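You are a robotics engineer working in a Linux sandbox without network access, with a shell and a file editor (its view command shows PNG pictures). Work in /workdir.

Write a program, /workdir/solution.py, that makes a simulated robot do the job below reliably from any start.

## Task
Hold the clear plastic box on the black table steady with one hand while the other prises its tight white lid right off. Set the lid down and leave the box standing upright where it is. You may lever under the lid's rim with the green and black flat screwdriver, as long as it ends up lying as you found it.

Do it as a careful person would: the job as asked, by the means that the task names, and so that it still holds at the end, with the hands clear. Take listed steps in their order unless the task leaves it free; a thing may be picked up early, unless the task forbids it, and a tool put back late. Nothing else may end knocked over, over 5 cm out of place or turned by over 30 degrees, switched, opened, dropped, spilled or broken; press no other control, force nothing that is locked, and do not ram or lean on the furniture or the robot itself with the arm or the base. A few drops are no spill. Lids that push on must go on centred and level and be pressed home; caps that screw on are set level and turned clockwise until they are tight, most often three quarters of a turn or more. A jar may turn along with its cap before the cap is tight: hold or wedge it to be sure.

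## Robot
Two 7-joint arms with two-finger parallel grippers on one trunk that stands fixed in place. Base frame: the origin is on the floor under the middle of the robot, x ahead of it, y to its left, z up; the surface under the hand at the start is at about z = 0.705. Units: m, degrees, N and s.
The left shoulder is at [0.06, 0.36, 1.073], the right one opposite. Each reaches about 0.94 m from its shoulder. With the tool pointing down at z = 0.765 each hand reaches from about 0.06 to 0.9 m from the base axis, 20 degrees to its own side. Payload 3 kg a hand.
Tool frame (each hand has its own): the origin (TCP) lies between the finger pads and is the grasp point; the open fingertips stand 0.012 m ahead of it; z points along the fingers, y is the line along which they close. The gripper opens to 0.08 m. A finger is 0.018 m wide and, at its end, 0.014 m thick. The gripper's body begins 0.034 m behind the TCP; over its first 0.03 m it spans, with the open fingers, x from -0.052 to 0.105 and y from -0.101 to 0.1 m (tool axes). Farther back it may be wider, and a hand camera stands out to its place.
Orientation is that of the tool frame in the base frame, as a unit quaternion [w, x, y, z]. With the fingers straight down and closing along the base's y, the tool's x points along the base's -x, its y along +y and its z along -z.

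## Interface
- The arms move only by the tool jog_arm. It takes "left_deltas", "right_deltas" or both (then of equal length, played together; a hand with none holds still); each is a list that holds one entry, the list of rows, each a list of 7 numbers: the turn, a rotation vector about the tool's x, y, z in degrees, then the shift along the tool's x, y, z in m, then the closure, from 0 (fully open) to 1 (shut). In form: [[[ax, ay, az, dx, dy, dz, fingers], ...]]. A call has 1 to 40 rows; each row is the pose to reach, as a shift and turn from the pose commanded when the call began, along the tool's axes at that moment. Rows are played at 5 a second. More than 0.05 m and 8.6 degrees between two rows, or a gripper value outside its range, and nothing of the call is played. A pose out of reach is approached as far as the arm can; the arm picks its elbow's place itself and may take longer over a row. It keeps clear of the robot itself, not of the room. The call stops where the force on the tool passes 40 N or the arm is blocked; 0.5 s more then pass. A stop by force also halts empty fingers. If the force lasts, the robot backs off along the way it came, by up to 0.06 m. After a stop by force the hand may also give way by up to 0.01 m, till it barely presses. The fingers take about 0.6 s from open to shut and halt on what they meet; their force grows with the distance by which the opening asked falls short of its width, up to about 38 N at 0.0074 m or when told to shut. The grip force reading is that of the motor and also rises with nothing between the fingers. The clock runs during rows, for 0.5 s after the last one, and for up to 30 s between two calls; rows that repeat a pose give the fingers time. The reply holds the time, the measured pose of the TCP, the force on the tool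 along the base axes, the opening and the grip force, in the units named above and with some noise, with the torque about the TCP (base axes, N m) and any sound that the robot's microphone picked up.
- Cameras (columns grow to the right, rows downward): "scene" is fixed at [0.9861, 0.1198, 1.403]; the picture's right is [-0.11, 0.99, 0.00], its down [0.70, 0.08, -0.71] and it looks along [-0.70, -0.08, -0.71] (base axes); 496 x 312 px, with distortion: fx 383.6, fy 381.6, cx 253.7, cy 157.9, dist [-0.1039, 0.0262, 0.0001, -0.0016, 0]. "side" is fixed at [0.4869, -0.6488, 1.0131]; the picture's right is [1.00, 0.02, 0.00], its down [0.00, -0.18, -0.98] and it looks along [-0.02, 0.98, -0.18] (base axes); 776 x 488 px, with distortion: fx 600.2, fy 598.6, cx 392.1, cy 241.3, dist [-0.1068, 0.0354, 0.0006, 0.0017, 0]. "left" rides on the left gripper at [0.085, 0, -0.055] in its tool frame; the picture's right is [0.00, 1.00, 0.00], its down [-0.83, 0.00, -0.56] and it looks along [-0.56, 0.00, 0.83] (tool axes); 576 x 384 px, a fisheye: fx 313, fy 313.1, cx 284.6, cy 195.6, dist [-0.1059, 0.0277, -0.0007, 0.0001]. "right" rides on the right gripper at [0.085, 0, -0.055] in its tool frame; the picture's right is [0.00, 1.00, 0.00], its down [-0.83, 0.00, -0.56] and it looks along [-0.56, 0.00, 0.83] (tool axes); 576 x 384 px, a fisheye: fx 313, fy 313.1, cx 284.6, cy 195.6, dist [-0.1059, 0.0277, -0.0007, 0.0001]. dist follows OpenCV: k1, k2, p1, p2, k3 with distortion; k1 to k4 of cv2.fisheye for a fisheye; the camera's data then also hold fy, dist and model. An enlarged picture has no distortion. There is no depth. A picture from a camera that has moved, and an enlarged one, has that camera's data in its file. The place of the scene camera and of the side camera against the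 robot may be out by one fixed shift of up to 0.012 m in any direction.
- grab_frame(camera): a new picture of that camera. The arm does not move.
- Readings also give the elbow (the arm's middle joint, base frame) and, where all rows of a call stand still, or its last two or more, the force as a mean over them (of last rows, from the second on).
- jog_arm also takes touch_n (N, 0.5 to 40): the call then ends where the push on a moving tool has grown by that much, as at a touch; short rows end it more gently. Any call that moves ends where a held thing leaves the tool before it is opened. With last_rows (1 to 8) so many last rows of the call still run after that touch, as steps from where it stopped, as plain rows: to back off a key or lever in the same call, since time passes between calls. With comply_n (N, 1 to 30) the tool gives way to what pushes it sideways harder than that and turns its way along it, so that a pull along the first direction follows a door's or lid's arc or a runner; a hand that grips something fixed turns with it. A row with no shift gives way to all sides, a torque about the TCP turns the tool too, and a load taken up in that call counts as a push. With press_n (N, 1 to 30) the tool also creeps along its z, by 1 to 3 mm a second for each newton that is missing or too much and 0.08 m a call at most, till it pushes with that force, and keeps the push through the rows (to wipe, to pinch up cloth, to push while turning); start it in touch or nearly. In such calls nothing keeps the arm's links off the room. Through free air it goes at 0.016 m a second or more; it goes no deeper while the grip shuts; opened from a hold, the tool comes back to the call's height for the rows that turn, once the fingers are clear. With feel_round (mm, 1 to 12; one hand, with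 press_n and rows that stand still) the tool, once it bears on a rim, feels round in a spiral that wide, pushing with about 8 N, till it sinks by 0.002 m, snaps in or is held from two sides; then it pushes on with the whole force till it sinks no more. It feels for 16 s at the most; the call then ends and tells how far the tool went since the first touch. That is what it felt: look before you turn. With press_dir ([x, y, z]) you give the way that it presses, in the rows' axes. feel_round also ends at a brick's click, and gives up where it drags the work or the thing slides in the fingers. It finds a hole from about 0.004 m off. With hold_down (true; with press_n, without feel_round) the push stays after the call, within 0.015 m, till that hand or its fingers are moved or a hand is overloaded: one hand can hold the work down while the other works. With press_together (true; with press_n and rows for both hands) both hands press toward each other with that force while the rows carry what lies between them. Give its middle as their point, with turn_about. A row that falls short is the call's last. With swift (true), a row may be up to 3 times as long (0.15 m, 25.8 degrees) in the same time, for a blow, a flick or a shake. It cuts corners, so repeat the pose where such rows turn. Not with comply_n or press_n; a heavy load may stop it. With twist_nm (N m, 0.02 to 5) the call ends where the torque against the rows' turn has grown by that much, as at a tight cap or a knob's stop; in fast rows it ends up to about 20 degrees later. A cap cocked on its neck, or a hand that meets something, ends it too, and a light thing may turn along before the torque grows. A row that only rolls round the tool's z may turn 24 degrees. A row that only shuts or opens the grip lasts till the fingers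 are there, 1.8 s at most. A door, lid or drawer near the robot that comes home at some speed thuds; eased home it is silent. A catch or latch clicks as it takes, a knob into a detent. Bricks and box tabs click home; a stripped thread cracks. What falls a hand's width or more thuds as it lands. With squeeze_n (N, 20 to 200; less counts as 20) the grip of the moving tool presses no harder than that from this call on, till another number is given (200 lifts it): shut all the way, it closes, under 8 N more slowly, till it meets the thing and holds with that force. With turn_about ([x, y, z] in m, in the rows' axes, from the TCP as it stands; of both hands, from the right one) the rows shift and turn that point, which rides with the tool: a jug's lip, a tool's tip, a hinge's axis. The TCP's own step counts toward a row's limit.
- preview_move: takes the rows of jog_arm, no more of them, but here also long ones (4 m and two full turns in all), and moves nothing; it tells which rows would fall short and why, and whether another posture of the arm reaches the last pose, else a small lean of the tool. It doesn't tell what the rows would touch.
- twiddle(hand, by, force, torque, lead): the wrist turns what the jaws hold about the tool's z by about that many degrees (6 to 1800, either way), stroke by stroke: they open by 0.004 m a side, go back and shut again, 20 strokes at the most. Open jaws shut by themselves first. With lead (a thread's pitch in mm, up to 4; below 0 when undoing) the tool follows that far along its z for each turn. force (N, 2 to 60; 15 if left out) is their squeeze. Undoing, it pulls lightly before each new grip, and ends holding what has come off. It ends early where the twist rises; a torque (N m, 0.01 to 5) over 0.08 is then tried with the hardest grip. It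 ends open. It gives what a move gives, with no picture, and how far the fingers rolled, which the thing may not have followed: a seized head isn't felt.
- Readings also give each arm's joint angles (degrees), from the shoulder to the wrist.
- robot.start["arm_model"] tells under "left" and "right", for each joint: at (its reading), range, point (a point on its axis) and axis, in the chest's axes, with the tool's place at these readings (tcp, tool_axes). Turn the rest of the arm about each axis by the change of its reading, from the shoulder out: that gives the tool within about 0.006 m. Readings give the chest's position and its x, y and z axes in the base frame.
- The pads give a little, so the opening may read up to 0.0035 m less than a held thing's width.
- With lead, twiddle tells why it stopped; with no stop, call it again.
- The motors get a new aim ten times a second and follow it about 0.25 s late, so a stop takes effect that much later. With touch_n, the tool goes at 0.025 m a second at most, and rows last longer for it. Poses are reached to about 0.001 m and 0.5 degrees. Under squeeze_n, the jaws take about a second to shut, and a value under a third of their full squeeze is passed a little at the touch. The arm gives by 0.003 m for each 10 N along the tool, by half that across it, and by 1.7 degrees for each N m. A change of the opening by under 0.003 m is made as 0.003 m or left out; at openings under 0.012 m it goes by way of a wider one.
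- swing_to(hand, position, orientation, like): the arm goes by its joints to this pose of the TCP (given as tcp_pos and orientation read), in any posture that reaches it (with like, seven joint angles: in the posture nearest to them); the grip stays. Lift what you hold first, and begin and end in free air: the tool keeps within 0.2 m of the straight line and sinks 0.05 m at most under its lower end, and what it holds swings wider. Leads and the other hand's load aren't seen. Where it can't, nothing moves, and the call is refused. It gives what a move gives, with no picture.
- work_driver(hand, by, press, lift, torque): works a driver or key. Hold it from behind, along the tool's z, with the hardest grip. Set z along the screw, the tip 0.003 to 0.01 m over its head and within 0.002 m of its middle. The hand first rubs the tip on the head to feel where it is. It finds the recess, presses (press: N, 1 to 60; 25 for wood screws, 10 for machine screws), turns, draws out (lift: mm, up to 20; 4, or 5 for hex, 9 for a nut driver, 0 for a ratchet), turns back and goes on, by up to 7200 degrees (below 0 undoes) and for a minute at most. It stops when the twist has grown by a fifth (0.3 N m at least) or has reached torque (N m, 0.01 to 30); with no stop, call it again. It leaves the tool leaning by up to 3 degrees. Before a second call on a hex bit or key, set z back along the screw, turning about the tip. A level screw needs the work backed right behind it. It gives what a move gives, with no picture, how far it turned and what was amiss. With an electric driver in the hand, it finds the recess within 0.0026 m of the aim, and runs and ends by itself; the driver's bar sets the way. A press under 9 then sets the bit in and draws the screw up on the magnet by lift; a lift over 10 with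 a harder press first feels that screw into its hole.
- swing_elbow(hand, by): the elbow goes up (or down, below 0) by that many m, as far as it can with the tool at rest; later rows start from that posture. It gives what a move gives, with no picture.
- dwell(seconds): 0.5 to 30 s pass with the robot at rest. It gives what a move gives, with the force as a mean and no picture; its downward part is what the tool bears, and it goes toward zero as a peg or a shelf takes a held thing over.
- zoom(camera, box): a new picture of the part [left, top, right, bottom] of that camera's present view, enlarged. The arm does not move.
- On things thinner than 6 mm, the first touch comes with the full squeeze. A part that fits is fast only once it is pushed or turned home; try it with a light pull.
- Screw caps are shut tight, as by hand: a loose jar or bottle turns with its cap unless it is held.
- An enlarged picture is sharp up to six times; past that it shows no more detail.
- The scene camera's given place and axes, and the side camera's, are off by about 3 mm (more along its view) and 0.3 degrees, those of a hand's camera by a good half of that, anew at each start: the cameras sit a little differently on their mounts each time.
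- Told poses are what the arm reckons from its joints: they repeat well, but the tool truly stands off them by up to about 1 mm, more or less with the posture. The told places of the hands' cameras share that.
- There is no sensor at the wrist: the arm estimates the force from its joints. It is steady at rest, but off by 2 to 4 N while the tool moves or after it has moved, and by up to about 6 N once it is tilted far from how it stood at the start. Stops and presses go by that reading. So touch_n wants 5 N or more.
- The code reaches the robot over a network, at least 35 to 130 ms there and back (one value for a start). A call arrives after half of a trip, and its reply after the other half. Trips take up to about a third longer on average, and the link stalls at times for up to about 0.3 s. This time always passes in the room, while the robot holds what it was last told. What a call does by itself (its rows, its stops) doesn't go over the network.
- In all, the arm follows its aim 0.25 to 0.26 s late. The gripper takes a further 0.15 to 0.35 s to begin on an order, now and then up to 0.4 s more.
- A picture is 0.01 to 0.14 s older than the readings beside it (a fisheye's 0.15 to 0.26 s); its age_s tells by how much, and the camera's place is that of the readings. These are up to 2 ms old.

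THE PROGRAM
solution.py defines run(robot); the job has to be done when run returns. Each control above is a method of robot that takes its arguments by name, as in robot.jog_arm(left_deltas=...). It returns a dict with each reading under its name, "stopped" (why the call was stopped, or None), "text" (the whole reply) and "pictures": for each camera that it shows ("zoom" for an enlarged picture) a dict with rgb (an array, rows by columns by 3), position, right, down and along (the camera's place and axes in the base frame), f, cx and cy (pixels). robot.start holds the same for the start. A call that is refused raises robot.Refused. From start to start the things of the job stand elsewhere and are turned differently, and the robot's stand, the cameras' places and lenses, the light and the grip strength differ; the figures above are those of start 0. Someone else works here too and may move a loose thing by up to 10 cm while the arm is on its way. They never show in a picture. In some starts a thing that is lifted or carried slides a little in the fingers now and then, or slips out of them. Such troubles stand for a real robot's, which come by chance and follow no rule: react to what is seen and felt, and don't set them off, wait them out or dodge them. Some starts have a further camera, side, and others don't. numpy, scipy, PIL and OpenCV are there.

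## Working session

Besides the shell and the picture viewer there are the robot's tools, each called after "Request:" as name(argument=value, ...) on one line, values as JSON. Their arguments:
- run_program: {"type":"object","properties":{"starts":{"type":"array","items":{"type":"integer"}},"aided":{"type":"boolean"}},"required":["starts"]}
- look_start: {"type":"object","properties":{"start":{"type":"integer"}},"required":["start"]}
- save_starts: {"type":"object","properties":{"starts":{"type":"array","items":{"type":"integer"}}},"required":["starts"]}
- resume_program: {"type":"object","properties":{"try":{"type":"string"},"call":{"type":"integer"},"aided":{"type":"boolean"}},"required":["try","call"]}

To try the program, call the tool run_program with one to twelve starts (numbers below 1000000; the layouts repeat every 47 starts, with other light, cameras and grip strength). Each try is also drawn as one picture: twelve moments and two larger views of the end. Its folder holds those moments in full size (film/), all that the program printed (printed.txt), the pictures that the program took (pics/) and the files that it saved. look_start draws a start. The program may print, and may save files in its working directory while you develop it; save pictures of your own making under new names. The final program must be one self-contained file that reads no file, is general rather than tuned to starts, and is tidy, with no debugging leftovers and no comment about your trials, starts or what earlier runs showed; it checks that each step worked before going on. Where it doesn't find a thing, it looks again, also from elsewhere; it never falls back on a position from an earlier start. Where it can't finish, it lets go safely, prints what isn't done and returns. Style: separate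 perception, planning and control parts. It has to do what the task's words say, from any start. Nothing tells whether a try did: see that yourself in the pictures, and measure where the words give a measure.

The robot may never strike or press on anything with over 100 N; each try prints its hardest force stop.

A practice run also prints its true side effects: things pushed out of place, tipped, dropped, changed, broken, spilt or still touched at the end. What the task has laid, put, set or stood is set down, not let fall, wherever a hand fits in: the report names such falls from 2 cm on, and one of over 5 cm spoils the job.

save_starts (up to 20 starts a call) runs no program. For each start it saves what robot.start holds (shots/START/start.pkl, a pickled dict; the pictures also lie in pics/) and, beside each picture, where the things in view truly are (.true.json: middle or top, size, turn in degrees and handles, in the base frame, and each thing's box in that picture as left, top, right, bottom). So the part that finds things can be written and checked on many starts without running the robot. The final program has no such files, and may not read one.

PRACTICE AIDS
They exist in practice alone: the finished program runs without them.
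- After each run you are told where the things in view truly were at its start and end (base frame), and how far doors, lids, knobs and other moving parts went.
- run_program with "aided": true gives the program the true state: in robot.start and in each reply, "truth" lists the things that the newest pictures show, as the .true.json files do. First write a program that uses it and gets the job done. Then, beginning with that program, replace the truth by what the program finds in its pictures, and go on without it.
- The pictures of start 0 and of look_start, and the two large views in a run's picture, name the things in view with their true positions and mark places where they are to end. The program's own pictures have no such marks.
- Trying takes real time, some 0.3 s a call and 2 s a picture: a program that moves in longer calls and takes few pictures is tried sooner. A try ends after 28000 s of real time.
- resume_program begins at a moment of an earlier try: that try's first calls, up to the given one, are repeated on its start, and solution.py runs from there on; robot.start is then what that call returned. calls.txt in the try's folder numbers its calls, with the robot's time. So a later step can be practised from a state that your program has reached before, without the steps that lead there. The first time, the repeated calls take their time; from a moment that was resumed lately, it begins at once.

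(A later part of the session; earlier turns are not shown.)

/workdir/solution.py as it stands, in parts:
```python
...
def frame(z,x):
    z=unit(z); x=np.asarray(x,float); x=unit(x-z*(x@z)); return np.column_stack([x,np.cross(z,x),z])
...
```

```bash
cd /workdir; cat > dev/main.py <<'EOF'
"""Hold the clear box steady, prise its white lid off and set the lid down.

The left hand grips the near end of the box, under the lid. The right hand hooks one
fingertip under the lid's skirt, close to that grip, and lifts until the lid pops. It then
pinches the lid's rim and carries the lid to a free spot on the table.

Lengths are in metres and angles in radians. The lid's frame lies in the middle of its top,
with x along its length, away from the robot, and z up. A state is (x, y, z, yaw, pitch, roll).
"""
from dataclasses import dataclass

import cv2
import numpy as np
from scipy import ndimage
from scipy.optimize import least_squares
from scipy.spatial.transform import Rotation


# ------------------------------------------------------------------ geometry

@dataclass(frozen=True)
class Pose:
    at: np.ndarray
    axes: np.ndarray

    def world(self, points):
        return self.at + np.asarray(points, float) @ self.axes.T

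    def local(self, points):
        return (np.asarray(points, float) - self.at) @ self.axes

    def child(self, at, axes):
        return Pose(self.world(at), self.axes @ axes)

    def shifted(self, shift):
        return Pose(self.at + shift, self.axes)

    def turn_to(self, other):
        """The rotation vector, in this frame's axes, that leads to the other's axes."""
        return Rotation.from_matrix(self.axes.T @ other.axes).as_rotvec()


@dataclass(frozen=True)
class Shape:
    """A rounded rectangle, with its side profile as (inset, depth under the top) pairs."""
    half: tuple
    corner: float
    profile: tuple

    def distance(self, x, y):
        """Signed distance from the outline, seen from above."""
        dx, dy = np.abs(x) - self.half[0] + self.corner, np.abs(y) - self.half[1] + self.corner
        outside = np.hypot(np.maximum(dx, 0), np.maximum(dy, 0))
        return outside + np.minimum(np.maximum(dx, dy), 0) - self.corner

    def shell(self):
        """Points on the outer surface."""
        arcs = []
        for inset, depth in self.profile:
            for quarter, (sx, sy) in enumerate([(1, 1), (-1, 1), (-1, -1), (1, -1)]):
                angle = np.pi / 2 * (quarter + np.linspace(0, 1, 7))
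                arcs.append(np.column_stack([
                    sx * (self.half[0] - self.corner) + (self.corner - inset) * np.cos(angle),
                    sy * (self.half[1] - self.corner) + (self.corner - inset) * np.sin(angle),
                    np.full(angle.size, -depth)]))
        return np.vstack(arcs)


def axes_from(z, x):
    """Axes with this z, and with x as near to the given one as possible."""
    z = np.asarray(z, float) / np.linalg.norm(z)
    y = np.cross(z, x)
    y /= np.linalg.norm(y)
    return np.column_stack([np.cross(y, z), y, z])


def pose_of(state):
    return Pose(np.array(state[:3]), Rotation.from_euler("ZYX", state[3:]).as_matrix())


def facing_away(state):
    """The same lid, described with its x pointing away from the robot."""
    pose = pose_of(state)
    axes = pose.axes if pose.axes[0, 0] >= 0 else pose.axes * [-1, -1, 1]
    return np.r_[pose.at, Rotation.from_matrix(axes).as_euler("ZYX")]


def agree(one, other, shift, turn):
    """Whether two states lie within this level shift and this yaw of each other."""
    return np.linalg.norm(one[:2] - other[:2]) < shift and abs(np.sin(one[3] - other[3])) < turn


TABLE_HEIGHT = 0.705
LID = Shape((0.085, 0.0485), 0.030, ((0.0, 0.020), (0.0, 0.003), (0.002, 0.0005)))
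BOX = Shape((0.081, 0.045), 0.026, ((0.0, 0.0), (0.0, 0.003), (0.013, 0.061)))
SEATED_TOP = 0.068      # the lid's top above the table when it is on the box
RESTING_TOP = 0.027     # the same when it stands on the table on its end flaps
BOX_TOP = 0.061
UP = np.array([0.0, 0.0, 1.0])


# ---------------------------------------------------------------- perception

SEARCH_X, SEARCH_Y, MAP_STEP = (0.25, 1.0), (-0.5, 0.55), 0.004
OUTLINE_POINTS = 140
FLAT, UPRIGHT, ANY_POSE = [0, 1, 3], [0, 1, 2, 3], [0, 1, 2, 3, 4, 5]
STATE_SCALE = np.array([0.001, 0.001, 0.001, 0.01, 0.01, 0.01])
TIP_FACE, TIP_INNER, TIP_OUTER, TIP_END = 0.009, 0.049, 0.0533, 0.009   # white strip of an open finger


def project(picture, points):
    """Pixels of base-frame points, and whether each lies inside the picture."""
    axes = np.array([picture["right"], picture["down"], picture["along"]], float)
    local = (np.asarray(points, float) - picture["position"]) @ axes.T
    depth = np.maximum(local[..., 2], 1e-6)
    x, y = local[..., 0] / depth, local[..., 1] / depth
    radius = np.maximum(np.hypot(x, y), 1e-9)
    k = picture["dist"]
    if picture["model"] == "fisheye":
        t = np.arctan(radius)
        scale = t * (1 + k[0] * t**2 + k[1] * t**4 + k[2] * t**6 + k[3] * t**8) / radius
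        x, y, seen = x * scale, y * scale, t < 1.1
    else:
        r2 = np.minimum(radius, 2.0) ** 2
        scale = 1 + k[0] * r2 + k[1] * r2**2 + k[4] * r2**3
        x, y = (x * scale + 2 * k[2] * x * y + k[3] * (r2 + 2 * x * x),
                y * scale + 2 * k[3] * x * y + k[2] * (r2 + 2 * y * y))
        seen = radius < 1.3
    u, v = picture["cx"] + picture["f"] * x, picture["cy"] + picture["fy"] * y
    rows, columns = picture["rgb"].shape[:2]
    seen &= (local[..., 2] > 0.005) & (u > 2) & (u < columns - 3) & (v > 2) & (v < rows - 3)
    return np.stack([u, v], -1), seen


def sample(image, pixels):
    """Bilinear values of a one-channel image at an array of pixels."""
    return ndimage.map_coordinates(image, [pixels[..., 1], pixels[..., 0]], order=1, mode="nearest")


def brightness(picture):
    return cv2.GaussianBlur(picture["rgb"].astype(np.float32).mean(2), (0, 0), 0.7)


def camera_offset(picture, tool):
    """How far a hand camera sits from its told place, in tool axes, judged by the open fingers.

    Returns None unless the white fingertips stand out against a dark ground.
    """
    y, z = np.meshgrid(np.linspace(TIP_INNER - 0.0015, TIP_OUTER + 0.0015, 15),
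                       np.linspace(TIP_END - 0.010, TIP_END + 0.0015, 24))
    y, z = y.ravel(), z.ravel()
    white = np.tile((y > TIP_INNER) & (y < TIP_OUTER) & (z < TIP_END), 2)
    points = np.column_stack([np.full(white.size, TIP_FACE), np.r_[-y, y], np.r_[z, z]])
    gray, best = brightness(picture), np.zeros(3)
    grid = np.mgrid[-1:1:9j, -1:1:9j, -1:1:9j].reshape(3, -1).T
    for span in (0.006, 0.002, 0.0006):
        shifts = best + span * grid
        values = sample(gray, project(picture, tool.world(points - shifts[:, None]))[0])
        strip, ground = values[:, white].mean(1), values[:, ~white].mean(1)
        chosen = np.argmax(strip - ground)
        best = shifts[chosen]
    return best if strip[chosen] > 1.9 * ground[chosen] else None


def silhouette(shape, picture, pose):
    """Evenly spaced points, in the shape's frame, along its outline as this camera sees it."""
    shell = shape.shell()
    eye = pose.local(picture["position"])
    rays = (shell - eye) @ axes_from(-eye, [1.0, 0.3, 0.01])
    flat = rays[:, :2] / np.maximum(rays[:, 2:], 1e-3)
    loop = shell[cv2.convexHull(flat.astype(np.float32), returnPoints=False)[:, 0]]
    loop = np.vstack([loop, loop[:1]])
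    run = np.r_[0, np.cumsum(np.linalg.norm(np.diff(loop, axis=0), axis=1))]
    at = np.linspace(0, run[-1], OUTLINE_POINTS, endpoint=False)
    return np.column_stack([np.interp(at, run, loop[:, i]) for i in range(3)])


def find_edges(shape, picture, gray, pose, reach):
    """Bright-to-dark edges within reach of the expected outline.

    Returns the matched points of the shape, their edge pixels, the outward normals
    and the metres per pixel.
    """
    points = silhouette(shape, picture, pose)
    world = pose.world(points)
    pixels, seen = project(picture, world)
    tangent = np.roll(pixels, -1, 0) - np.roll(pixels, 1, 0)
    normal = tangent[:, ::-1] * [1, -1] / np.maximum(np.linalg.norm(tangent, axis=1), 1e-9)[:, None]
    if np.sum(normal * (pixels - project(picture, pose.at)[0]), axis=1)[seen].sum() < 0:
        normal = -normal
    metres = np.linalg.norm(world - picture["position"], axis=1) / picture["f"]
    offset = np.maximum(reach / metres, 3.0)[:, None] * np.linspace(-1, 1, 61)
    line = pixels[:, None] + offset[..., None] * normal[:, None]
    inner = sample(gray, line - 1.5 * normal[:, None])
    drop = inner - sample(gray, line + 1.5 * normal[:, None])
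    rows, best = np.arange(len(points)), np.argmax(drop, axis=1)
    peak = drop[rows, best]
    weight = np.maximum(drop - 0.6 * peak[:, None], 0) * (np.abs(offset - offset[rows, best][:, None]) < 4)
    edge = pixels + normal * ((weight * offset).sum(1) / np.maximum(weight.sum(1), 1e-9))[:, None]
    behind_flap = (np.abs(points[:, 0]) > shape.half[0] - 0.003) & (points[:, 2] < -0.008)
    good = seen & ~behind_flap & (peak > 10) & (peak > 0.2 * inner[rows, best]) & (best > 0) & (best < 60)
    return points[good], edge[good], normal[good], metres[good]


def fit_outline(shape, pictures, state, free, reach=0.012):
    """Fit the free entries of a state to the shape's outline in the pictures.

    Returns the state and the mean share of the outline that edges confirm.
    """
    state = np.array(state, float)
    grays = [brightness(picture) for picture in pictures]

    def with_values(values):
        trial = state.copy()
        trial[free] = values
        return trial

    def misses(trial):
        pose = pose_of(trial)
        return np.concatenate([
            np.sum((project(picture, pose.world(points))[0] - edge) * normal, axis=1) * metres
            for picture, (points, edge, normal, metres) in zip(pictures, matches)])

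    for width in reach * np.array([1.0, 1.0, 0.6, 0.4, 0.25, 0.25]):
        matches = [find_edges(shape, picture, gray, pose_of(state), width)
                   for picture, gray in zip(pictures, grays)]
        if sum(len(match[0]) for match in matches) < 25:
            return state, 0.0
        fit = least_squares(lambda values: np.r_[misses(with_values(values)) * 1000, values - state[free]],
                            state[free], loss="cauchy", f_scale=max(width * 200, 0.6),
                            x_scale=STATE_SCALE[free], max_nfev=15)
        state = with_values(fit.x)
    tolerance = np.maximum(0.0015, 1.2 * np.concatenate([match[3] for match in matches]))
    return facing_away(state), np.sum(np.abs(misses(state)) < tolerance) / (OUTLINE_POINTS * len(pictures))


def lid_candidates(picture, height, count=3):
    """Level states at which an even, bright patch of the lid's shape has a dark surround."""
    x, y = np.meshgrid(np.arange(*SEARCH_X, MAP_STEP), np.arange(*SEARCH_Y, MAP_STEP), indexing="ij")
    pixels, seen = project(picture, np.dstack([x, y, np.full(x.shape, height)]))
    seen = seen.astype(np.float32)
    level = sample(brightness(picture), pixels) * seen
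    kx, ky = np.meshgrid(*[np.arange(-32, 33) * MAP_STEP] * 2, indexing="ij")

    def mean(image, region):
        return cv2.filter2D(image, -1, (region / region.sum()).astype(np.float32), borderType=cv2.BORDER_CONSTANT)

    yaws, scores = np.radians(np.arange(-90, 90, 10)), []
    for yaw in yaws:
        distance = LID.distance(kx * np.cos(yaw) + ky * np.sin(yaw), ky * np.cos(yaw) - kx * np.sin(yaw))
        inside, ring = distance < -0.004, (distance > 0.006) & (distance < 0.03)
        inside_seen, ring_seen = np.maximum(mean(seen, inside), 1e-3), np.maximum(mean(seen, ring), 1e-3)
        bright = mean(level, inside) / inside_seen
        spread = np.sqrt(np.maximum(mean(level**2, inside) / inside_seen - bright**2, 0))
        contrast = (bright - spread - mean(level, ring) / ring_seen) / (bright + 30)
        scores.append(contrast * inside_seen * (ring_seen > 0.4))
    score, turn = np.max(scores, axis=0), np.argmax(scores, axis=0)
    found = []
    while len(found) < count and score.max() > 0.15:
        at = np.unravel_index(np.argmax(score), score.shape)
        found.append(np.array([x[at], y[at], height, yaws[turn[at]], 0.0, 0.0]))
        score[np.hypot(x - x[at], y - y[at]) < 0.06] = 0
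    return found


def rank_lids(pictures):
    """Distinct places where a seated lid may be, those that most cameras agree on first."""
    views = [[fit_outline(LID, [picture], state, FLAT)
              for state in lid_candidates(picture, TABLE_HEIGHT + SEATED_TOP)] for picture in pictures]

    def support(fit):
        return fit[1] + sum(max([share for state, share in view if agree(state, fit[0], 0.04, 0.3)], default=0)
                            for view in views)

    ranked = []
    for state, share in sorted((fit for view in views for fit in view), key=support, reverse=True):
        if share > 0.35 and not any(agree(state, other, 0.05, 2.0) for other in ranked):
            ranked.append(state)
    return ranked


def measure_seated_lid(picture):
    """The state of the lid on the box in a near picture, or None."""
    height = TABLE_HEIGHT + SEATED_TOP
    fits = [fit_outline(LID, [picture], state, UPRIGHT) for state in lid_candidates(picture, height)]
    fits = [fit for fit in fits if fit[1] > 0.6 and abs(fit[0][2] - height) < 0.015]
    return max(fits, key=lambda fit: fit[1])[0] if fits else None


def measure_loose_lid(pictures, table):
    """The state of the lid, lying level or leaning, in pictures from different places, or None."""
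    fits = [fit_outline(LID, pictures, state + [0, 0, 0, 0, 0, roll], ANY_POSE, reach=0.02)
            for top, rolls in ((SEATED_TOP, [0.0]), (RESTING_TOP, [0.0]), (0.05, [-0.5, 0.5]))
            for state in lid_candidates(pictures[0], table + top, count=2) for roll in rolls]
    fits = [fit for fit in fits if fit[1] > 0.45 and 0.005 < fit[0][2] - table < 0.1]
    return max(fits, key=lambda fit: fit[1])[0] if fits else None


def clutter(picture, places):
    """For each pose of the lid's footprint on the table, the share that is not bare, dark table."""
    image = cv2.medianBlur(np.ascontiguousarray(picture["rgb"].max(2)), 7).astype(np.float32)
    x, y = np.meshgrid(np.arange(-0.1, 0.1, 0.003), np.arange(-0.07, 0.07, 0.003))
    inside = LID.distance(x, y) < 0.012
    footprint = np.column_stack([x[inside], y[inside], np.zeros(inside.sum())])
    pixels, seen = project(picture, np.array([place.world(footprint) for place in places]))
    values = sample(image, pixels)
    return np.mean(~seen | (values > 1.5 * np.median(values) + 25), axis=1)


# ------------------------------------------------------------------ planning

HOLD_PITCH, HOLD_ROLL, HOOK_PITCH = np.radians([28, 5, 30])
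HOLD_AXES = axes_from([np.cos(HOLD_PITCH), 0, -np.sin(HOLD_PITCH)], UP)
HOOK_AXES = axes_from([0, np.cos(HOOK_PITCH), -np.sin(HOOK_PITCH)], [1, 0, 0])
PINCH_AXES = axes_from(-UP, [1, 0, 0])
POSTURES = {"left": [70, 42, -25, 135, -130, 44, 5], "right": [0, 45, 35, 110, -50, 30, -110]}

# Places of the left tool in the seated lid's frame, on its way to the grip.
OVERLOOK = (-0.14, 0, 0.087)
BEHIND = (-0.115, 0, -0.039)
AT_CORNERS = (-0.085, 0, -0.039)
PALM_ON_LID = (-0.060, 0, -0.039)
GRIP = (-0.0615, 0.0012, -0.0383)
SURVEY_PLACES = [(0.42, 0.2, 1.0), (0.42, -0.05, 1.0), (0.58, 0.1, 1.0)]

# Places of the right hand's lower fingertip in the seated lid's frame.
HOOK_ABOVE = (0.0, -0.08, 0.017)
HOOK_BESIDE = (-0.038, -0.062, -0.024)
HOOK_UNDER = (-0.038, -0.043, -0.024)
HOOK_TIP = np.array([0.0, 0.04, 0.012])     # that fingertip in the tool frame

RIM = (0.01, -0.043)        # where the rim is pinched, in the lid's frame
PINCH_HEIGHT = 0.008        # the tool above the lid's top when a fingertip is on its sunken floor
PINCH_OPENING = 0.028
CLEARING_LIFT = 0.015       # takes the lid's skirt over the box's rim
SPOTS = [(0.012, -0.14), (0.012, -0.18), (-0.03, -0.18), (0.05, -0.14), (0.012, -0.22), (-0.03, -0.22)]


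def holder_pose(box, place):
    return box.child(place, HOLD_AXES)


def grip_pose(box, roll):
    """The grip, rolled so that the finger on the prised side sits lower and holds that side down."""
    return box.child(GRIP, Rotation.from_rotvec([roll, 0, 0]).as_matrix() @ HOLD_AXES)


def hook_pose(box, place):
    return box.child(place - HOOK_AXES @ HOOK_TIP, HOOK_AXES)


def pinch_pose(lid, above=0.0):
    return lid.child((*RIM, PINCH_HEIGHT + above), PINCH_AXES)


def choose_spot(box, picture):
    """The pose in which the lid is to rest: the nearest free spot beside the box."""
    places = [box.child((x, y, -SEATED_TOP), np.eye(3)) for x, y in SPOTS]
    return places[np.argmin(np.maximum(clutter(picture, places), 0.015))].shifted(RESTING_TOP * UP)


def straight_path(start, goals, step, turn_step=np.radians(8)):
    """Evenly spaced poses from the start through each goal."""
    path = []
    for goal in goals:
        shift, turn = goal.at - start.at, start.turn_to(goal)
        count = int(max(1, np.ceil(np.linalg.norm(shift) / step), np.ceil(np.linalg.norm(turn) / turn_step)))
        path += [Pose(start.at + shift * part, start.axes @ Rotation.from_rotvec(turn * part).as_matrix())
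                 for part in np.arange(1, count + 1) / count]
        start = goal
    return path


# ------------------------------------------------------------------- control

FULL_OPENING = 0.08
ROWS_PER_CALL = 40
BOX_WIDTHS, RIM_WIDTHS = (0.0745, 0.0793), (0.007, 0.016)
PRISE_STEP, PRISE_STEPS, PRISE_FORCE = 0.002, 12, 28.0


class Failure(Exception):
    """A step of the job could not be done."""


class Rig:
    """The robot's hands and cameras, in base-frame terms."""

    def __init__(self, robot):
        self.robot = robot
        self.reading = robot.start
        self.cameras = list(robot.start["pictures"])
        self.opening = {"left": FULL_OPENING, "right": FULL_OPENING}
        self.camera_offsets = {}

    def pose(self, hand):
        w, x, y, z = self.reading[f"{hand}_orientation"]
        return Pose(np.array(self.reading[f"{hand}_tcp_pos"]), Rotation.from_quat([x, y, z, w]).as_matrix())

    def force(self, hand):
        return np.array(self.reading[f"{hand}_ft_force"])

    def holds(self, hand, widths):
        return self.opening[hand] == 0 and widths[0] < self.reading[f"{hand}_gripper_width"] < widths[1]

    def is_at(self, hand, goal):
        pose = self.pose(hand)
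        return np.linalg.norm(goal.at - pose.at) < 0.006 and np.linalg.norm(pose.turn_to(goal)) < 0.06

    def look(self, camera):
        """A new picture; a hand camera's place is corrected by how it sees its own fingers."""
        picture = self.robot.grab_frame(camera=camera)["pictures"][camera]
        if camera not in self.opening:
            return picture
        tool = self.pose(camera)
        if camera not in self.camera_offsets and self.opening[camera] == FULL_OPENING:
            offset = camera_offset(picture, tool)
            if offset is not None:
                self.camera_offsets[camera] = offset
        return dict(picture, position=picture["position"] + tool.axes @ self.camera_offsets.get(camera, np.zeros(3)))

    def play(self, hand, path, **options):
        """Play poses as rows from where the tool stands. Returns whether they ran to their end."""
        start, closure = self.pose(hand), 1 - self.opening[hand] / FULL_OPENING
        rows = [np.r_[np.degrees(start.turn_to(pose)), start.local(pose.at), closure].tolist() for pose in path]
        self.reading = self.robot.jog_arm(**{f"{hand}_deltas": [rows]}, **options)
        return not self.reading["stopped"]

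    def move(self, hand, *goals, step=0.035, **options):
        """Go straight through the goals. Returns whether the last one was reached."""
        path = straight_path(self.pose(hand), goals, step)
        return all(self.play(hand, path[first:first + ROWS_PER_CALL], **options)
                   for first in range(0, len(path), ROWS_PER_CALL)) and self.is_at(hand, goals[-1])

    def shift(self, hand, shift, **options):
        return self.move(hand, self.pose(hand).shifted(shift), **options)

    def swing(self, hand, goal):
        """Go through free air into the hand's working posture. Returns whether that worked."""
        x, y, z, w = Rotation.from_matrix(goal.axes).as_quat().tolist()
        try:
            self.reading = self.robot.swing_to(hand=hand, position=goal.at.tolist(), orientation=[w, x, y, z],
                                               like=POSTURES[hand])
        except self.robot.Refused:
            return False
        return self.is_at(hand, goal)

    def travel(self, hand, goal):
        return self.swing(hand, goal) or self.move(hand, goal)

    def set_jaws(self, hand, opening):
        self.opening[hand] = opening
        self.play(hand, [self.pose(hand)] * 2)


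class Job:
    """The steps of the job, each with its checks and retries."""

    def __init__(self, robot):
        self.rig = Rig(robot)
        self.box = None     # the frame of the lid as it sits on the held box
        self.spot = None    # the frame in which the lid is to rest

    def run(self):
        self.hold_box()
        self.remove_lid()
        self.clear_hands()
        self.check_result()

    def surveys(self, pictures):
        """Sets of pictures to search: the given ones, then new ones from other places."""
        yield pictures
        for place in SURVEY_PLACES:
            self.rig.travel("left", Pose(np.array(place), HOLD_AXES))
            yield [self.rig.look(camera) for camera in self.rig.cameras]

    def overlook(self, state):
        """Bring the left camera over the box, following it if it has moved. Returns the state or None."""
        rig = self.rig
        for _ in range(4):
            crowding = rig.pose("right").at[1] - (state[1] - 0.28)
            if crowding > 0:
                rig.shift("right", np.array([0.0, -crowding, 0.0]))
            if not rig.travel("left", holder_pose(pose_of(state), OVERLOOK)):
                return None
            picture = rig.look("left")
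            seen = measure_seated_lid(picture)
            if seen is None:
                return None
            if agree(seen, state, 0.03, 0.15):
                self.spot = choose_spot(pose_of(seen), picture)
                return seen
            state = seen
        return None

    def find_box(self, pictures):
        for survey in self.surveys(pictures):
            for guess in rank_lids(survey)[:2]:
                state = self.overlook(guess)
                if state is not None:
                    return state
        raise Failure("the lidded box was not found within reach")

    def grip_box(self, state):
        """Slide the open left hand over the box's near end and shut it. Returns whether it holds."""
        rig = self.rig
        if not rig.move("left", holder_pose(pose_of(state), BEHIND), touch_n=10):
            return False
        seen, share = fit_outline(LID, [rig.look("left")], state, UPRIGHT, reach=0.008)
        if share < 0.35 or not agree(seen, state, 0.008, 0.05):
            return False
        box = pose_of(seen)
        if not (rig.move("left", holder_pose(box, AT_CORNERS), step=0.01)
                and rig.move("left", holder_pose(box, PALM_ON_LID), step=0.005)
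                and rig.move("left", grip_pose(box, HOLD_ROLL))):
            return False
        rig.set_jaws("left", 0.0)
        held, share = fit_outline(LID, [rig.look("left")], seen, FLAT, reach=0.008)
        if not rig.holds("left", BOX_WIDTHS) or share < 0.35 or not agree(held, seen, 0.007, 0.07):
            return False
        self.box = pose_of(held)
        return True

    def hold_box(self):
        pictures = list(self.rig.reading["pictures"].values())
        for _ in range(4):
            if self.grip_box(self.find_box(pictures)):
                return
            self.withdraw_left()
            pictures = [self.rig.look("left")]
        raise Failure("the box could not be gripped")

    def prise(self):
        """Lift the lid's skirt with a fingertip. Returns whether the lid was heard or felt to let go."""
        rig = self.rig
        rig.opening["right"] = FULL_OPENING
        popped = False
        if (rig.move("right", hook_pose(self.box, HOOK_ABOVE), hook_pose(self.box, HOOK_BESIDE))
                and rig.move("right", hook_pose(self.box, HOOK_UNDER), step=0.005)):
            idle, peak, steps = rig.force("right")[2], 0.0, 0
            while not popped and steps < PRISE_STEPS and peak < PRISE_FORCE and not rig.reading["stopped"]:
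                rig.shift("right", PRISE_STEP * UP)
                steps += 1
                load = idle - rig.force("right")[2]
                popped = bool(rig.reading.get("heard")) or load < peak - 5
                peak = max(peak, load)
            rig.shift("right", -steps * PRISE_STEP * UP, step=0.004)
        rig.move("right", hook_pose(self.box, HOOK_BESIDE), hook_pose(self.box, HOOK_ABOVE))
        return popped

    def loosen_lid(self):
        rig = self.rig
        for extra_roll in np.radians([1, 2, 2]):
            if self.prise() and rig.holds("left", BOX_WIDTHS):
                return
            rig.set_jaws("left", FULL_OPENING)
            rig.move("left", grip_pose(self.box, HOLD_ROLL + extra_roll))
            rig.set_jaws("left", 0.0)
            if not rig.holds("left", BOX_WIDTHS):
                raise Failure("the box slipped out of the holding hand")
        raise Failure("the lid did not come loose")

    def pinch(self, lid):
        """Feel for the lid's sunken floor and shut on its rim. Returns whether the rim is held."""
        rig = self.rig
        rig.opening["right"] = PINCH_OPENING
        if not rig.move("right", pinch_pose(lid, 0.03), pinch_pose(lid, 0.009)):
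            return False
        rig.move("right", pinch_pose(lid, -0.005), step=0.0008, touch_n=5)
        rig.set_jaws("right", 0.0)
        return rig.holds("right", RIM_WIDTHS)

    def carry(self):
        """Lift the pinched lid just clear and lower it at the spot. Returns whether it stands there."""
        rig = self.rig
        if not (rig.shift("right", CLEARING_LIFT * UP, step=0.003, touch_n=10) and rig.holds("right", RIM_WIDTHS)):
            return False
        over = pinch_pose(self.spot, max(rig.pose("right").at[2] - pinch_pose(self.spot).at[2], 0.015))
        if not (rig.move("right", over, pinch_pose(self.spot, 0.008), step=0.015)
                and rig.holds("right", RIM_WIDTHS)):
            return False
        rig.move("right", pinch_pose(self.spot, -0.008), step=0.001, touch_n=5)
        return rig.holds("right", RIM_WIDTHS)

    def locate_lid(self):
        """Look for the loose lid from two places with the right camera."""
        rig = self.rig
        for height in (0.15, 0.22):
            pictures = []
            for x, y in ((0.01, -0.09), (0.04, -0.22)):
                rig.move("right", self.box.child((x, y, height), PINCH_AXES))
                pictures.append(rig.look("right"))
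            state = measure_loose_lid(pictures, self.box.at[2] - SEATED_TOP)
            if state is not None:
                return pose_of(state)
        raise Failure("the lid slipped away and was not found again")

    def remove_lid(self):
        rig = self.rig
        if not rig.travel("right", pinch_pose(self.box, 0.09)):
            raise Failure("the right hand cannot reach the lid")
        self.loosen_lid()
        lid = self.box
        for _ in range(5):
            placed = self.pinch(lid) and self.carry()
            self.withdraw_right()
            if placed:
                return
            lid = self.locate_lid()
            if np.linalg.norm(lid.at - self.box.at) < 0.004:
                self.loosen_lid()
        raise Failure("the lid could not be carried to the table")

    def withdraw_right(self):
        """Lower whatever the right hand holds until it rests, let go and back away."""
        rig = self.rig
        if rig.holds("right", RIM_WIDTHS) and not rig.reading["stopped"]:
            drop = rig.pose("right").at[2] - pinch_pose(self.spot, -0.008).at[2]
            rig.shift("right", -drop * UP, step=0.002, touch_n=5)
        rig.set_jaws("right", max(rig.opening["right"], PINCH_OPENING))
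        tool = rig.pose("right")
        back = tool.shifted(-0.03 * tool.axes[:, 2])
        rig.opening["right"] = PINCH_OPENING
        rig.move("right", back, back.shifted(max(self.box.at[2] + 0.14 - back.at[2], 0) * UP))
        rig.set_jaws("right", FULL_OPENING)

    def withdraw_left(self):
        """Open the left hand, draw it back level and raise it."""
        rig = self.rig
        rig.set_jaws("left", FULL_OPENING)
        tool = rig.pose("left")
        if tool.at[2] > TABLE_HEIGHT + SEATED_TOP + 0.05:
            return
        ahead = np.r_[tool.axes[:2, 2], 0] / np.linalg.norm(tool.axes[:2, 2])
        level = Pose(tool.at, axes_from(UP, ahead) @ HOLD_AXES)
        rig.move("left", level, level.shifted(-0.05 * ahead), step=0.01)
        rig.shift("left", 0.125 * UP - 0.025 * ahead)

    def clear_hands(self):
        if self.box is not None and self.rig.pose("right").at[2] < self.box.at[2] + 0.12:
            self.withdraw_right()
        self.withdraw_left()

    def check_result(self):
        picture = self.rig.look("left")
        yaw = np.arctan2(self.box.axes[1, 0], self.box.axes[0, 0])
        expected = {"box is not seen upright in its place": (BOX, self.box.at + (BOX_TOP - SEATED_TOP) * UP),
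                    "lid is not seen lying on the table": (LID, self.spot.at)}
        for complaint, (shape, place) in expected.items():
            if fit_outline(shape, [picture], np.r_[place, yaw, 0, 0], FLAT)[1] < 0.4:
                raise Failure(f"the {complaint}")


def run(robot):
    job = Job(robot)
    try:
        job.run()
        print("Done: the lid lies on the table and the box stands open in its place.")
    except (Failure, robot.Refused) as reason:
        print(f"Not done: {reason}.")
        try:
            job.clear_hands()
        except robot.Refused as refusal:
            print(f"The hands could not be drawn clear: {refusal}.")
EOF
cat > dev/debug.py <<'EOF'


# ---- development logging only
import sys as _sys, time as _time
_LOG = []
def _f(v, n=1): return ' '.join(f'{x:.{n}f}' for x in v)
def _who():
    fr, names = _sys._getframe(2), []
    while fr:
        if fr.f_code.co_name in Job.__dict__ and fr.f_code.co_name not in ('run', '__init__'): names.append(fr.f_code.co_name)
        fr = fr.f_back
    return names[0] if names else '?'
class _Spy:
    def __init__(s, r): s._r = r; s.start = r.start; s.Refused = r.Refused; s.n = 0; s.events = []
    def __getattr__(s, name):
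        def call(**kw):
            who = _who()
            try: o = getattr(s._r, name)(**kw)
            except s._r.Refused as e:
                _LOG.append(f'   {who} {name} REFUSED {e}'); s.events.append(f'{who}:REFUSED'); raise
            s.n += 1
            tr = ' '.join(f"{t['name'][:4]}{[round(x*1000) for x in t['centre']]}y{t['yaw']:.0f}t{t['tilt']}" for t in o.get('truth', []) if t['name'] in ('lid', 'lidded parts box'))
            line = f'{s.n:3d} {who[:10]:10s} {name[:4]} '
            if 'left_tcp_pos' in o:
                line += ' | '.join(f"{_f(np.array(o[h+'_tcp_pos'])*1000)} F {_f(o[h+'_ft_force'],0)} w{o[h+'_gripper_width']*1000:.1f}" for h in ('left', 'right'))
                line += f" {o.get('heard') or ''} {(o['stopped'] or '')[:90]}"
                if o.get('heard'): s.events.append(f"{who}:{o['heard']}")
                if o['stopped'] and 'as much as was asked' not in o['stopped']: s.events.append(f"{who}:STOP {o['stopped'][14:70]}")
                if name == 'swing_to': line += ' J ' + _f(o[kw['hand'] + '_joint angles'], 0)
            _LOG.append(line + ' ' + tr)
            return o
        return call
def _wrap(name):
    fn = Job.__dict__[name]
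    def g(self, *a, **k):
        r = fn(self, *a, **k)
        txt = _f(np.r_[r[:3]*1000, np.degrees(r[3:])]) if isinstance(r, np.ndarray) else (_f(r.at*1000) + ' z ' + _f(r.axes[:, 2], 2) if isinstance(r, Pose) else str(r))
        _LOG.append(f'      -> {name} {txt}')
        self.rig.robot.events.append(name + ('' if r is True or not (r is None or r is False) else '=' + str(r)))
        return r
    setattr(Job, name, g)
for _n in ('overlook', 'grip_box', 'prise', 'pinch', 'carry', 'locate_lid'): _wrap(_n)
_fit = fit_outline
def fit_outline(shape, pictures, state, free, reach=0.012):
    st, q = _fit(shape, pictures, state, free, reach)
    if _sys._getframe(1).f_code.co_name in Job.__dict__ or (q > 0.6 and free is not FLAT):
        _LOG.append(f'      fit {_f(np.r_[st[:3]*1000, np.degrees(st[3:])])} q{q:.2f}')
    return st, q
_cam = camera_offset
def camera_offset(p, t):
    r = _cam(p, t); _LOG.append(f'      cam {None if r is None else _f(r*1000)}'); return r
_clut = clutter
def clutter(p, pl):
    r = _clut(p, pl); _LOG.append(f'      clutter {_f(r,3)}'); return r
_run = run
def run(robot):
    spy = _Spy(robot)
    try: _run(spy)
    finally:
        open('log.txt', 'w').write('\n'.join(_LOG) + '\n'); print(', '.join(spy.events))
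EOF
cat dev/main.py dev/debug.py > solution.py
cat > dev/tp2.py <<'EOF'
import pickle,json,glob,time,sys
sys.path.insert(0,'/workdir/dev')
from main import *
t0=time.time()
for i in range(36):
    s=pickle.load(open(f'shots/{i}/start.pkl','rb'))
    T={}
    for f in glob.glob(f'shots/{i}/pics/*.true.json'):
        for t in json.load(open(f))['things']: T[t['name']]=t
    c=np.array(T['lid']['centre']); out=[]
    for cams in (('scene','side','left','right'),('scene','left','right')):
        r=rank_lids([s['pictures'][k] for k in cams])
        out.append(f'{(r[0][0]-c[0])*1000:4.0f} {(r[0][1]-c[1])*1000:4.0f} {np.degrees(r[0][3]):3.0f} n{len(r)}')
    print(f'{i:2d}',' | '.join(out),end='\n' if i%3==2 else '   ')
print((time.time()-t0)/72)
EOF
python3 dev/tp2.py
```

```text
 0   -0   10  -0 n3 |   -0   10  -0 n2    1    0    1  -0 n2 |    0    1  -0 n2    2   -2    8   0 n5 |   -2    8   0 n3
 3  -10  -10  -0 n5 |  -10  -10  -0 n4    4    5   10  -0 n4 |    5   10  -0 n4    5   -3   10   1 n3 |   -3   10   1 n3
 6   -1   -1  -0 n4 |   -1   -1  -0 n3    7    2    6   0 n3 |    2    6   0 n3    8   -0    2  -0 n3 |   -0    2  -0 n3
 9    4   -6   0 n4 |    4   -6   0 n4   10   -7    3  -1 n5 |   -7    3  -1 n4   11   -9   -6  -0 n4 |   -9   -6  -0 n3
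12   -1    4   1 n4 |   -1    4   1 n2   13   -2   -2  -1 n6 |   -2   -2  -1 n4   14   12   -6   1 n3 |   12   -6   1 n2
15    4    2  -0 n2 |    4    2  -0 n2   16    6   -3  -0 n4 |    6   -3  -0 n3   17   -9    2   0 n4 |   -9    2   0 n4
18   -3    3  -0 n4 |   -3    3  -0 n2   19    1    2  -0 n4 |    1    2  -0 n3   20   -0   -1  -1 n3 |   -0   -1  -1 n3
21    5    9   0 n3 |   -2   -3  -0 n3   22   -4    0  -0 n4 |   -4    0  -0 n4   23   -2    1  -1 n4 |   -2    1  -1 n3
24  -11    7   0 n3 |  -11    7   0 n3   25   -7    4  -0 n6 |   -7    4  -0 n5   26   -2    3  -0 n5 |   -2    3  -0 n5
27   -1   -5   1 n3 |   -1   -5   1 n2   28    4   10  -0 n2 |    4   10  -0 n2   29   -8    8   0 n4 |   -8    8   0 n3
30   -1   -2  -0 n4 |   -1   -2  -0 n3   31  -10   -6   0 n4 |  -10   -6   0 n4   32   -7    4   0 n3 |   -7    4   0 n3
33   -4    5   0 n1 |   -4    5   0 n1   34   -1    0  -1 n3 |   -1    0  -1 n2   35   -3   -8   0 n4 |   -3   -8   0 n4
0.9588526884714762
```

Request:
run_program(starts=[13,1,2], aided=true)

```text
start 13: the program ran to its end; ended at 60 s after 35 calls; force stops 0; side effects: none; picture: runs/013_start13/film.png
truly, at the start (base frame, m): lidded parts box middle [0.63, -0.012, 0.735], turned -180.0 degrees; flat screwdriver middle [0.6, 0.35, 0.72], turned 90.0 degrees; left brass pad middle [0.751, 0.248, 0.749], slid to 0.0 (shut 0.0, open 0.0); right brass pad middle [0.751, 0.204, 0.749], slid to 0.0 (shut 0.0, open 0.0); tester dial middle [0.751, 0.342, 0.757], turned to 0.0 degrees (shut 0.0, open 80.0); tester relay base middle [0.785, 0.29, 0.76], slid to 0.0 (shut 0.0, open 0.0); test button middle [0.791, 0.245, 0.752], slid to -0.0 (shut 0.0, open 0.003); nine volt battery middle [0.821, 0.34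, 0.773], turned 90.0 degrees; relay tester middle [0.785, 0.278, 0.726], turned 90.0 degrees; battery holder middle [0.821, 0.34, 0.753], slid to 0.0 (shut 0.0, open 0.0); lid middle [0.63, -0.012, 0.764], turned -180.0 degrees; long clear terminal cover middle [0.867, -0.305, 0.75], turned 90.0 degrees; plug-in relay middle [0.885, -0.371, 0.767], turned 90.0 degrees; plug-in relay middle [0.885, -0.183, 0.767], turned 90.0 degrees; board wire middle [0.906, -0.259, 0.766], turned 90.0 degrees; plug-in relay middle [0.746, 0.438, 0.718], turned 98.0 degrees
truly, at the end (base frame, m): lidded parts box middle [0.631, -0.012, 0.735], turned 180.0 degrees; lid middle [0.642, -0.152, 0.723], turned 180.0 degrees; fifth rear base third low rear screw middle [0.854, -0.202, 0.733], turned to 0.0 degrees (shut 0.0, open 1440.0); sixth rear base first low rear screw middle [0.854, -0.187, 0.733], turned to 0.0 degrees (shut 0.0, open 1440.0); fifth rear base second low rear screw middle [0.854, -0.209, 0.733], turned to 0.0 degrees (shut 0.0, open 1440.0); sixth rear base second low rear screw middle [0.854, -0.179, 0.733], turned to 0.0 degrees (shut 0.0, open 1440.0); fifth rear base first low rear screw middle [0.854, -0.216, 0.733], turned to 0.0 degrees (shut 0.0, open 1440.0); seventh rear base first low rear screw middle [0.854, -0.163, 0.733], turned to 0.0 degrees (shut 0.0, open 1440.0); fifth rear base fourth high rear screw middle [0.865, -0.199, 0.743], turned to 0.0 degrees (shut 0.0, open 1440.0); sixth rear base first high rear screw middle [0.865, -0.187, 0.743], turned to 0.0 degrees (shut 0.0, open 1440.0); fifth rear base third high rear screw middle [0.865, -0.206, 0.743], turned to 0.0 degrees (shut 0.0, open 1440.0); sixth rear base second high rear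 screw middle [0.865, -0.179, 0.743], turned to 0.0 degrees (shut 0.0, open 1440.0); fifth rear base second high rear screw middle [0.865, -0.213, 0.743], turned to 0.0 degrees (shut 0.0, open 1440.0); fourth rear base third low rear screw middle [0.854, -0.232, 0.733], turned to 0.0 degrees (shut 0.0, open 1440.0); seventh rear base second low rear screw middle [0.854, -0.156, 0.733], turned to 0.0 degrees (shut 0.0, open 1440.0); fifth rear base first high rear screw middle [0.865, -0.22, 0.743], turned to 0.0 degrees (shut 0.0, open 1440.0)
truly, parts that move: left brass pad slides from 0 (shut) to 0 (open) mm: 0 at the start, 0 to 0 on the way, 0 at the end; right brass pad slides from 0 (shut) to 0 (open) mm: 0 at the start, 0 to 0 on the way, 0 at the end; tester dial turns from 0 (shut) to 80 (open) degrees: 0 at the start, 0 to 0 on the way, 0 at the end; tester relay base slides from 0 (shut) to 0 (open) mm: 0 at the start, 0 to 0 on the way, 0 at the end; test button slides from 0 (shut) to 3 (open) mm: -0 at the start, -0 to -0 on the way, -0 at the end; battery holder slides from 0 (shut) to 0 (open) mm: 0 at the start, 0 to 0 on the way, 0 at the end; fourth rear relay base slides from 0 (shut) to 0 (open) mm: -0 at the start, -0 to -0 on the way, -0 at the end; black wire length turns from 0 (shut) to 110 (open) degrees: -0 at the start, -0 to -0 on the way, -0 at the end
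Done: the lid lies on the table and the box stands open in its place.
overlook, grip_box, prise:pop, prise, pinch, carry

start 1: the program ran to its end; ended at 56 s after 33 calls; force stops 0; side effects: none; picture: runs/013_start1/film.png
truly, at the start (base frame, m): lidded parts box middle [0.58, 0.022, 0.735], turned 180.0 degrees; lid middle [0.58, 0.022, 0.764], turned 180.0 degrees; flat screwdriver middle [0.55, 0.4, 0.72], turned 90.0 degrees; right brass pad middle [0.701, 0.238, 0.749], slid to 0.0 (shut 0.0, open 0.0); left brass pad middle [0.701, 0.282, 0.749], slid to 0.0 (shut 0.0, open 0.0); tester dial middle [0.701, 0.376, 0.757], turned to 0.0 degrees (shut 0.0, open 80.0); long clear terminal cover middle [0.817, -0.256, 0.75], turned 90.0 degrees; tester relay base middle [0.735, 0.324, 0.76], slid to 0.0 (shut 0.0, open 0.0); test button middle [0.741, 0.279, 0.752], slid to -0.0 (shut 0.0, open 0.003); plug-in relay middle [0.835, -0.133, 0.767], turned 90.0 degrees; blue wire length middle [0.852, -0.171, 0.767], turned to -0.0 degrees (shut 0.0, open 110.0); board wire middle [0.833, -0.081, 0.77], turned 90.0 degrees; board wire middle [0.856, -0.21, 0.766], turned 90.0 degrees; fourth rear relay base middle [0.835, -0.19, 0.738], slid to -0.0 (shut 0.0, open 0.0); plug-in relay middle [0.835, -0.321, 0.767], turned 90.0 degrees; fifth rear relay base middle [0.835, -0.16, 0.738], slid to -0.0 (shut 0.0, open 0.0)
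truly, at the end (base frame, m): lidded parts box middle [0.581, 0.022, 0.735], turned 179.0 degrees; lid middle [0.592, -0.117, 0.723], turned -180.0 degrees; fifth rear base second low rear screw middle [0.803, -0.16, 0.733], turned to 0.0 degrees (shut 0.0, open 1440.0); fifth rear base first low rear screw middle [0.803, -0.167, 0.733], turned to 0.0 degrees (shut 0.0, open 1440.0); fifth rear base third low rear screw middle [0.803, -0.153, 0.733], turned to 0.0 degrees (shut 0.0, open 1440.0); sixth rear base first low rear screw middle [0.803, -0.137, 0.733], turned to 0.0 degrees (shut 0.0, open 1440.0); fourth rear base third low rear screw middle [0.803, -0.183, 0.733], turned to 0.0 degrees (shut 0.0, open 1440.0); fourth rear base second low rear screw middle [0.803, -0.19, 0.733], turned to 0.0 degrees (shut 0.0, open 1440.0); sixth rear base second low rear screw middle [0.803, -0.129, 0.733], turned to 0.0 degrees (shut 0.0, open 1440.0); fifth rear base second high rear screw middle [0.814, -0.163, 0.743], turned to 0.0 degrees (shut 0.0, open 1440.0); fifth rear base third high rear screw middle [0.814, -0.156, 0.743], turned to 0.0 degrees (shut 0.0, open 1440.0); fifth rear base first high rear screw middle [0.814, -0.17, 0.743], turned to 0.0 degrees (shut 0.0, open 1440.0); fifth rear base fourth high rear screw middle [0.814, -0.149, 0.743], turned to 0.0 degrees (shut 0.0, open 1440.0); fourth rear base first low rear screw middle [0.803, -0.197, 0.733], turned to 0.0 degrees (shut 0.0, open 1440.0); fourth rear base fourth high rear screw middle [0.814, -0.179, 0.743], turned to 0.0 degrees (shut 0.0, open 1440.0); sixth rear base first high rear screw middle [0.814, -0.137, 0.743], turned to 0.0 degrees (shut 0.0, open 1440.0)
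truly, parts that move: right brass pad slides from 0 (shut) to 0 (open) mm: 0 at the start, 0 to 0 on the way, 0 at the end; left brass pad slides from 0 (shut) to 0 (open) mm: 0 at the start, 0 to 0 on the way, 0 at the end; tester dial turns from 0 (shut) to 80 (open) degrees: 0 at the start, 0 to 0 on the way, 0 at the end; tester relay base slides from 0 (shut) to 0 (open) mm: 0 at the start, 0 to 0 on the way, 0 at the end; test button slides from 0 (shut) to 3 (open) mm: -0 at the start, -0 to -0 on the way, -0 at the end; blue wire length turns from 0 (shut) to 110 (open) degrees: -0 at the start, -0 to -0 on the way, -0 at the end; fourth rear relay base slides from 0 (shut) to 0 (open) mm: -0 at the start, -0 to -0 on the way, -0 at the end; fifth rear relay base slides from 0 (shut) to 0 (open) mm: -0 at the start, -0 to -0 on the way, -0 at the end
Done: the lid lies on the table and the box stands open in its place.
overlook, grip_box, prise:pop, prise, pinch, carry

start 2: the program ran to its end; ended at 55 s after 32 calls; force stops 0; side effects: none; picture: runs/013_start2/film.png
truly, at the start (base frame, m): lidded parts box middle [0.63, 0.041, 0.735], turned -180.0 degrees; lid middle [0.63, 0.041, 0.764], turned -180.0 degrees; plug-in relay middle [0.885, -0.183, 0.767], turned 90.0 degrees; long clear terminal cover middle [0.867, -0.305, 0.75], turned 90.0 degrees; board wire middle [0.883, -0.131, 0.77], turned 90.0 degrees; blue wire length middle [0.903, -0.221, 0.767], turned to -0.0 degrees (shut 0.0, open 110.0); board wire middle [0.906, -0.259, 0.766], turned 90.0 degrees; yellow wire length middle [0.901, -0.162, 0.771], turned to -0.0 degrees (shut 0.0, open 110.0); short clear terminal cover middle [0.871, -0.127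, 0.75], turned 90.0 degrees; fourth rear relay base middle [0.885, -0.239, 0.738], slid to -0.0 (shut 0.0, open 0.0); black wire length middle [0.905, -0.216, 0.761], turned to -0.0 degrees (shut 0.0, open 110.0); fifth rear relay base middle [0.885, -0.209, 0.738], slid to -0.0 (shut 0.0, open 0.0); sixth rear relay base middle [0.885, -0.183, 0.739], slid to 0.0 (shut 0.0, open 0.0); plug-in relay middle [0.885, -0.371, 0.767], turned 90.0 degrees; seventh rear relay base middle [0.885, -0.156, 0.738], slid to -0.0 (shut 0.0, open 0.0); black wire length middle [0.903, -0.146, 0.762], turned to -0.0 degrees (shut 0.0, open 110.0)
truly, at the end (base frame, m): lidded parts box middle [0.632, 0.042, 0.735], turned 179.0 degrees; lid middle [0.641, -0.098, 0.723], turned 180.0 degrees; board wire middle [0.883, -0.131, 0.77], turned 90.0 degrees; seventh rear base third low rear screw middle [0.854, -0.149, 0.733], turned to 0.0 degrees (shut 0.0, open 1440.0); seventh rear base second low rear screw middle [0.854, -0.156, 0.733], turned to 0.0 degrees (shut 0.0, open 1440.0); seventh rear base first low rear screw middle [0.854, -0.163, 0.733], turned to 0.0 degrees (shut 0.0, open 1440.0); eighth rear base first low rear screw middle [0.854, -0.105, 0.733], turned to 0.0 degrees (shut 0.0, open 1440.0); sixth rear base second low rear screw middle [0.854, -0.179, 0.733], turned to 0.0 degrees (shut 0.0, open 1440.0); eighth rear base second low rear screw middle [0.854, -0.098, 0.733], turned to 0.0 degrees (shut 0.0, open 1440.0); short clear terminal cover middle [0.871, -0.127, 0.75], turned 90.0 degrees; sixth rear base first low rear screw middle [0.854, -0.187, 0.733], turned to 0.0 degrees (shut 0.0, open 1440.0); eighth rear base first high rear screw middle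 [0.865, -0.109, 0.743], turned to 0.0 degrees (shut 0.0, open 1440.0); eighth rear base third low rear screw middle [0.854, -0.091, 0.733], turned to 0.0 degrees (shut 0.0, open 1440.0); eighth rear base second high rear screw middle [0.865, -0.102, 0.743], turned to 0.0 degrees (shut 0.0, open 1440.0); eighth rear base third high rear screw middle [0.865, -0.095, 0.743], turned to 0.0 degrees (shut 0.0, open 1440.0); plug-in relay middle [0.885, -0.183, 0.767], turned 90.0 degrees
truly, parts that move: blue wire length turns from 0 (shut) to 110 (open) degrees: -0 at the start, -0 to -0 on the way, -0 at the end; yellow wire length turns from 0 (shut) to 110 (open) degrees: -0 at the start, -0 to -0 on the way, 0 at the end; fourth rear relay base slides from 0 (shut) to 0 (open) mm: -0 at the start, -0 to -0 on the way, -0 at the end; black wire length turns from 0 (shut) to 110 (open) degrees: -0 at the start, -0 to -0 on the way, -0 at the end; fifth rear relay base slides from 0 (shut) to 0 (open) mm: -0 at the start, -0 to -0 on the way, -0 at the end; sixth rear relay base slides from 0 (shut) to 0 (open) mm: 0 at the start, 0 to 0 on the way, 0 at the end; seventh rear relay base slides from 0 (shut) to 0 (open) mm: -0 at the start, -0 to -0 on the way, -0 at the end; black wire length turns from 0 (shut) to 110 (open) degrees: -0 at the start, -0 to -0 on the way, -0 at the end
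Done: the lid lies on the table and the box stands open in its place.
overlook, grip_box, prise:pop, prise, pinch, carry
```

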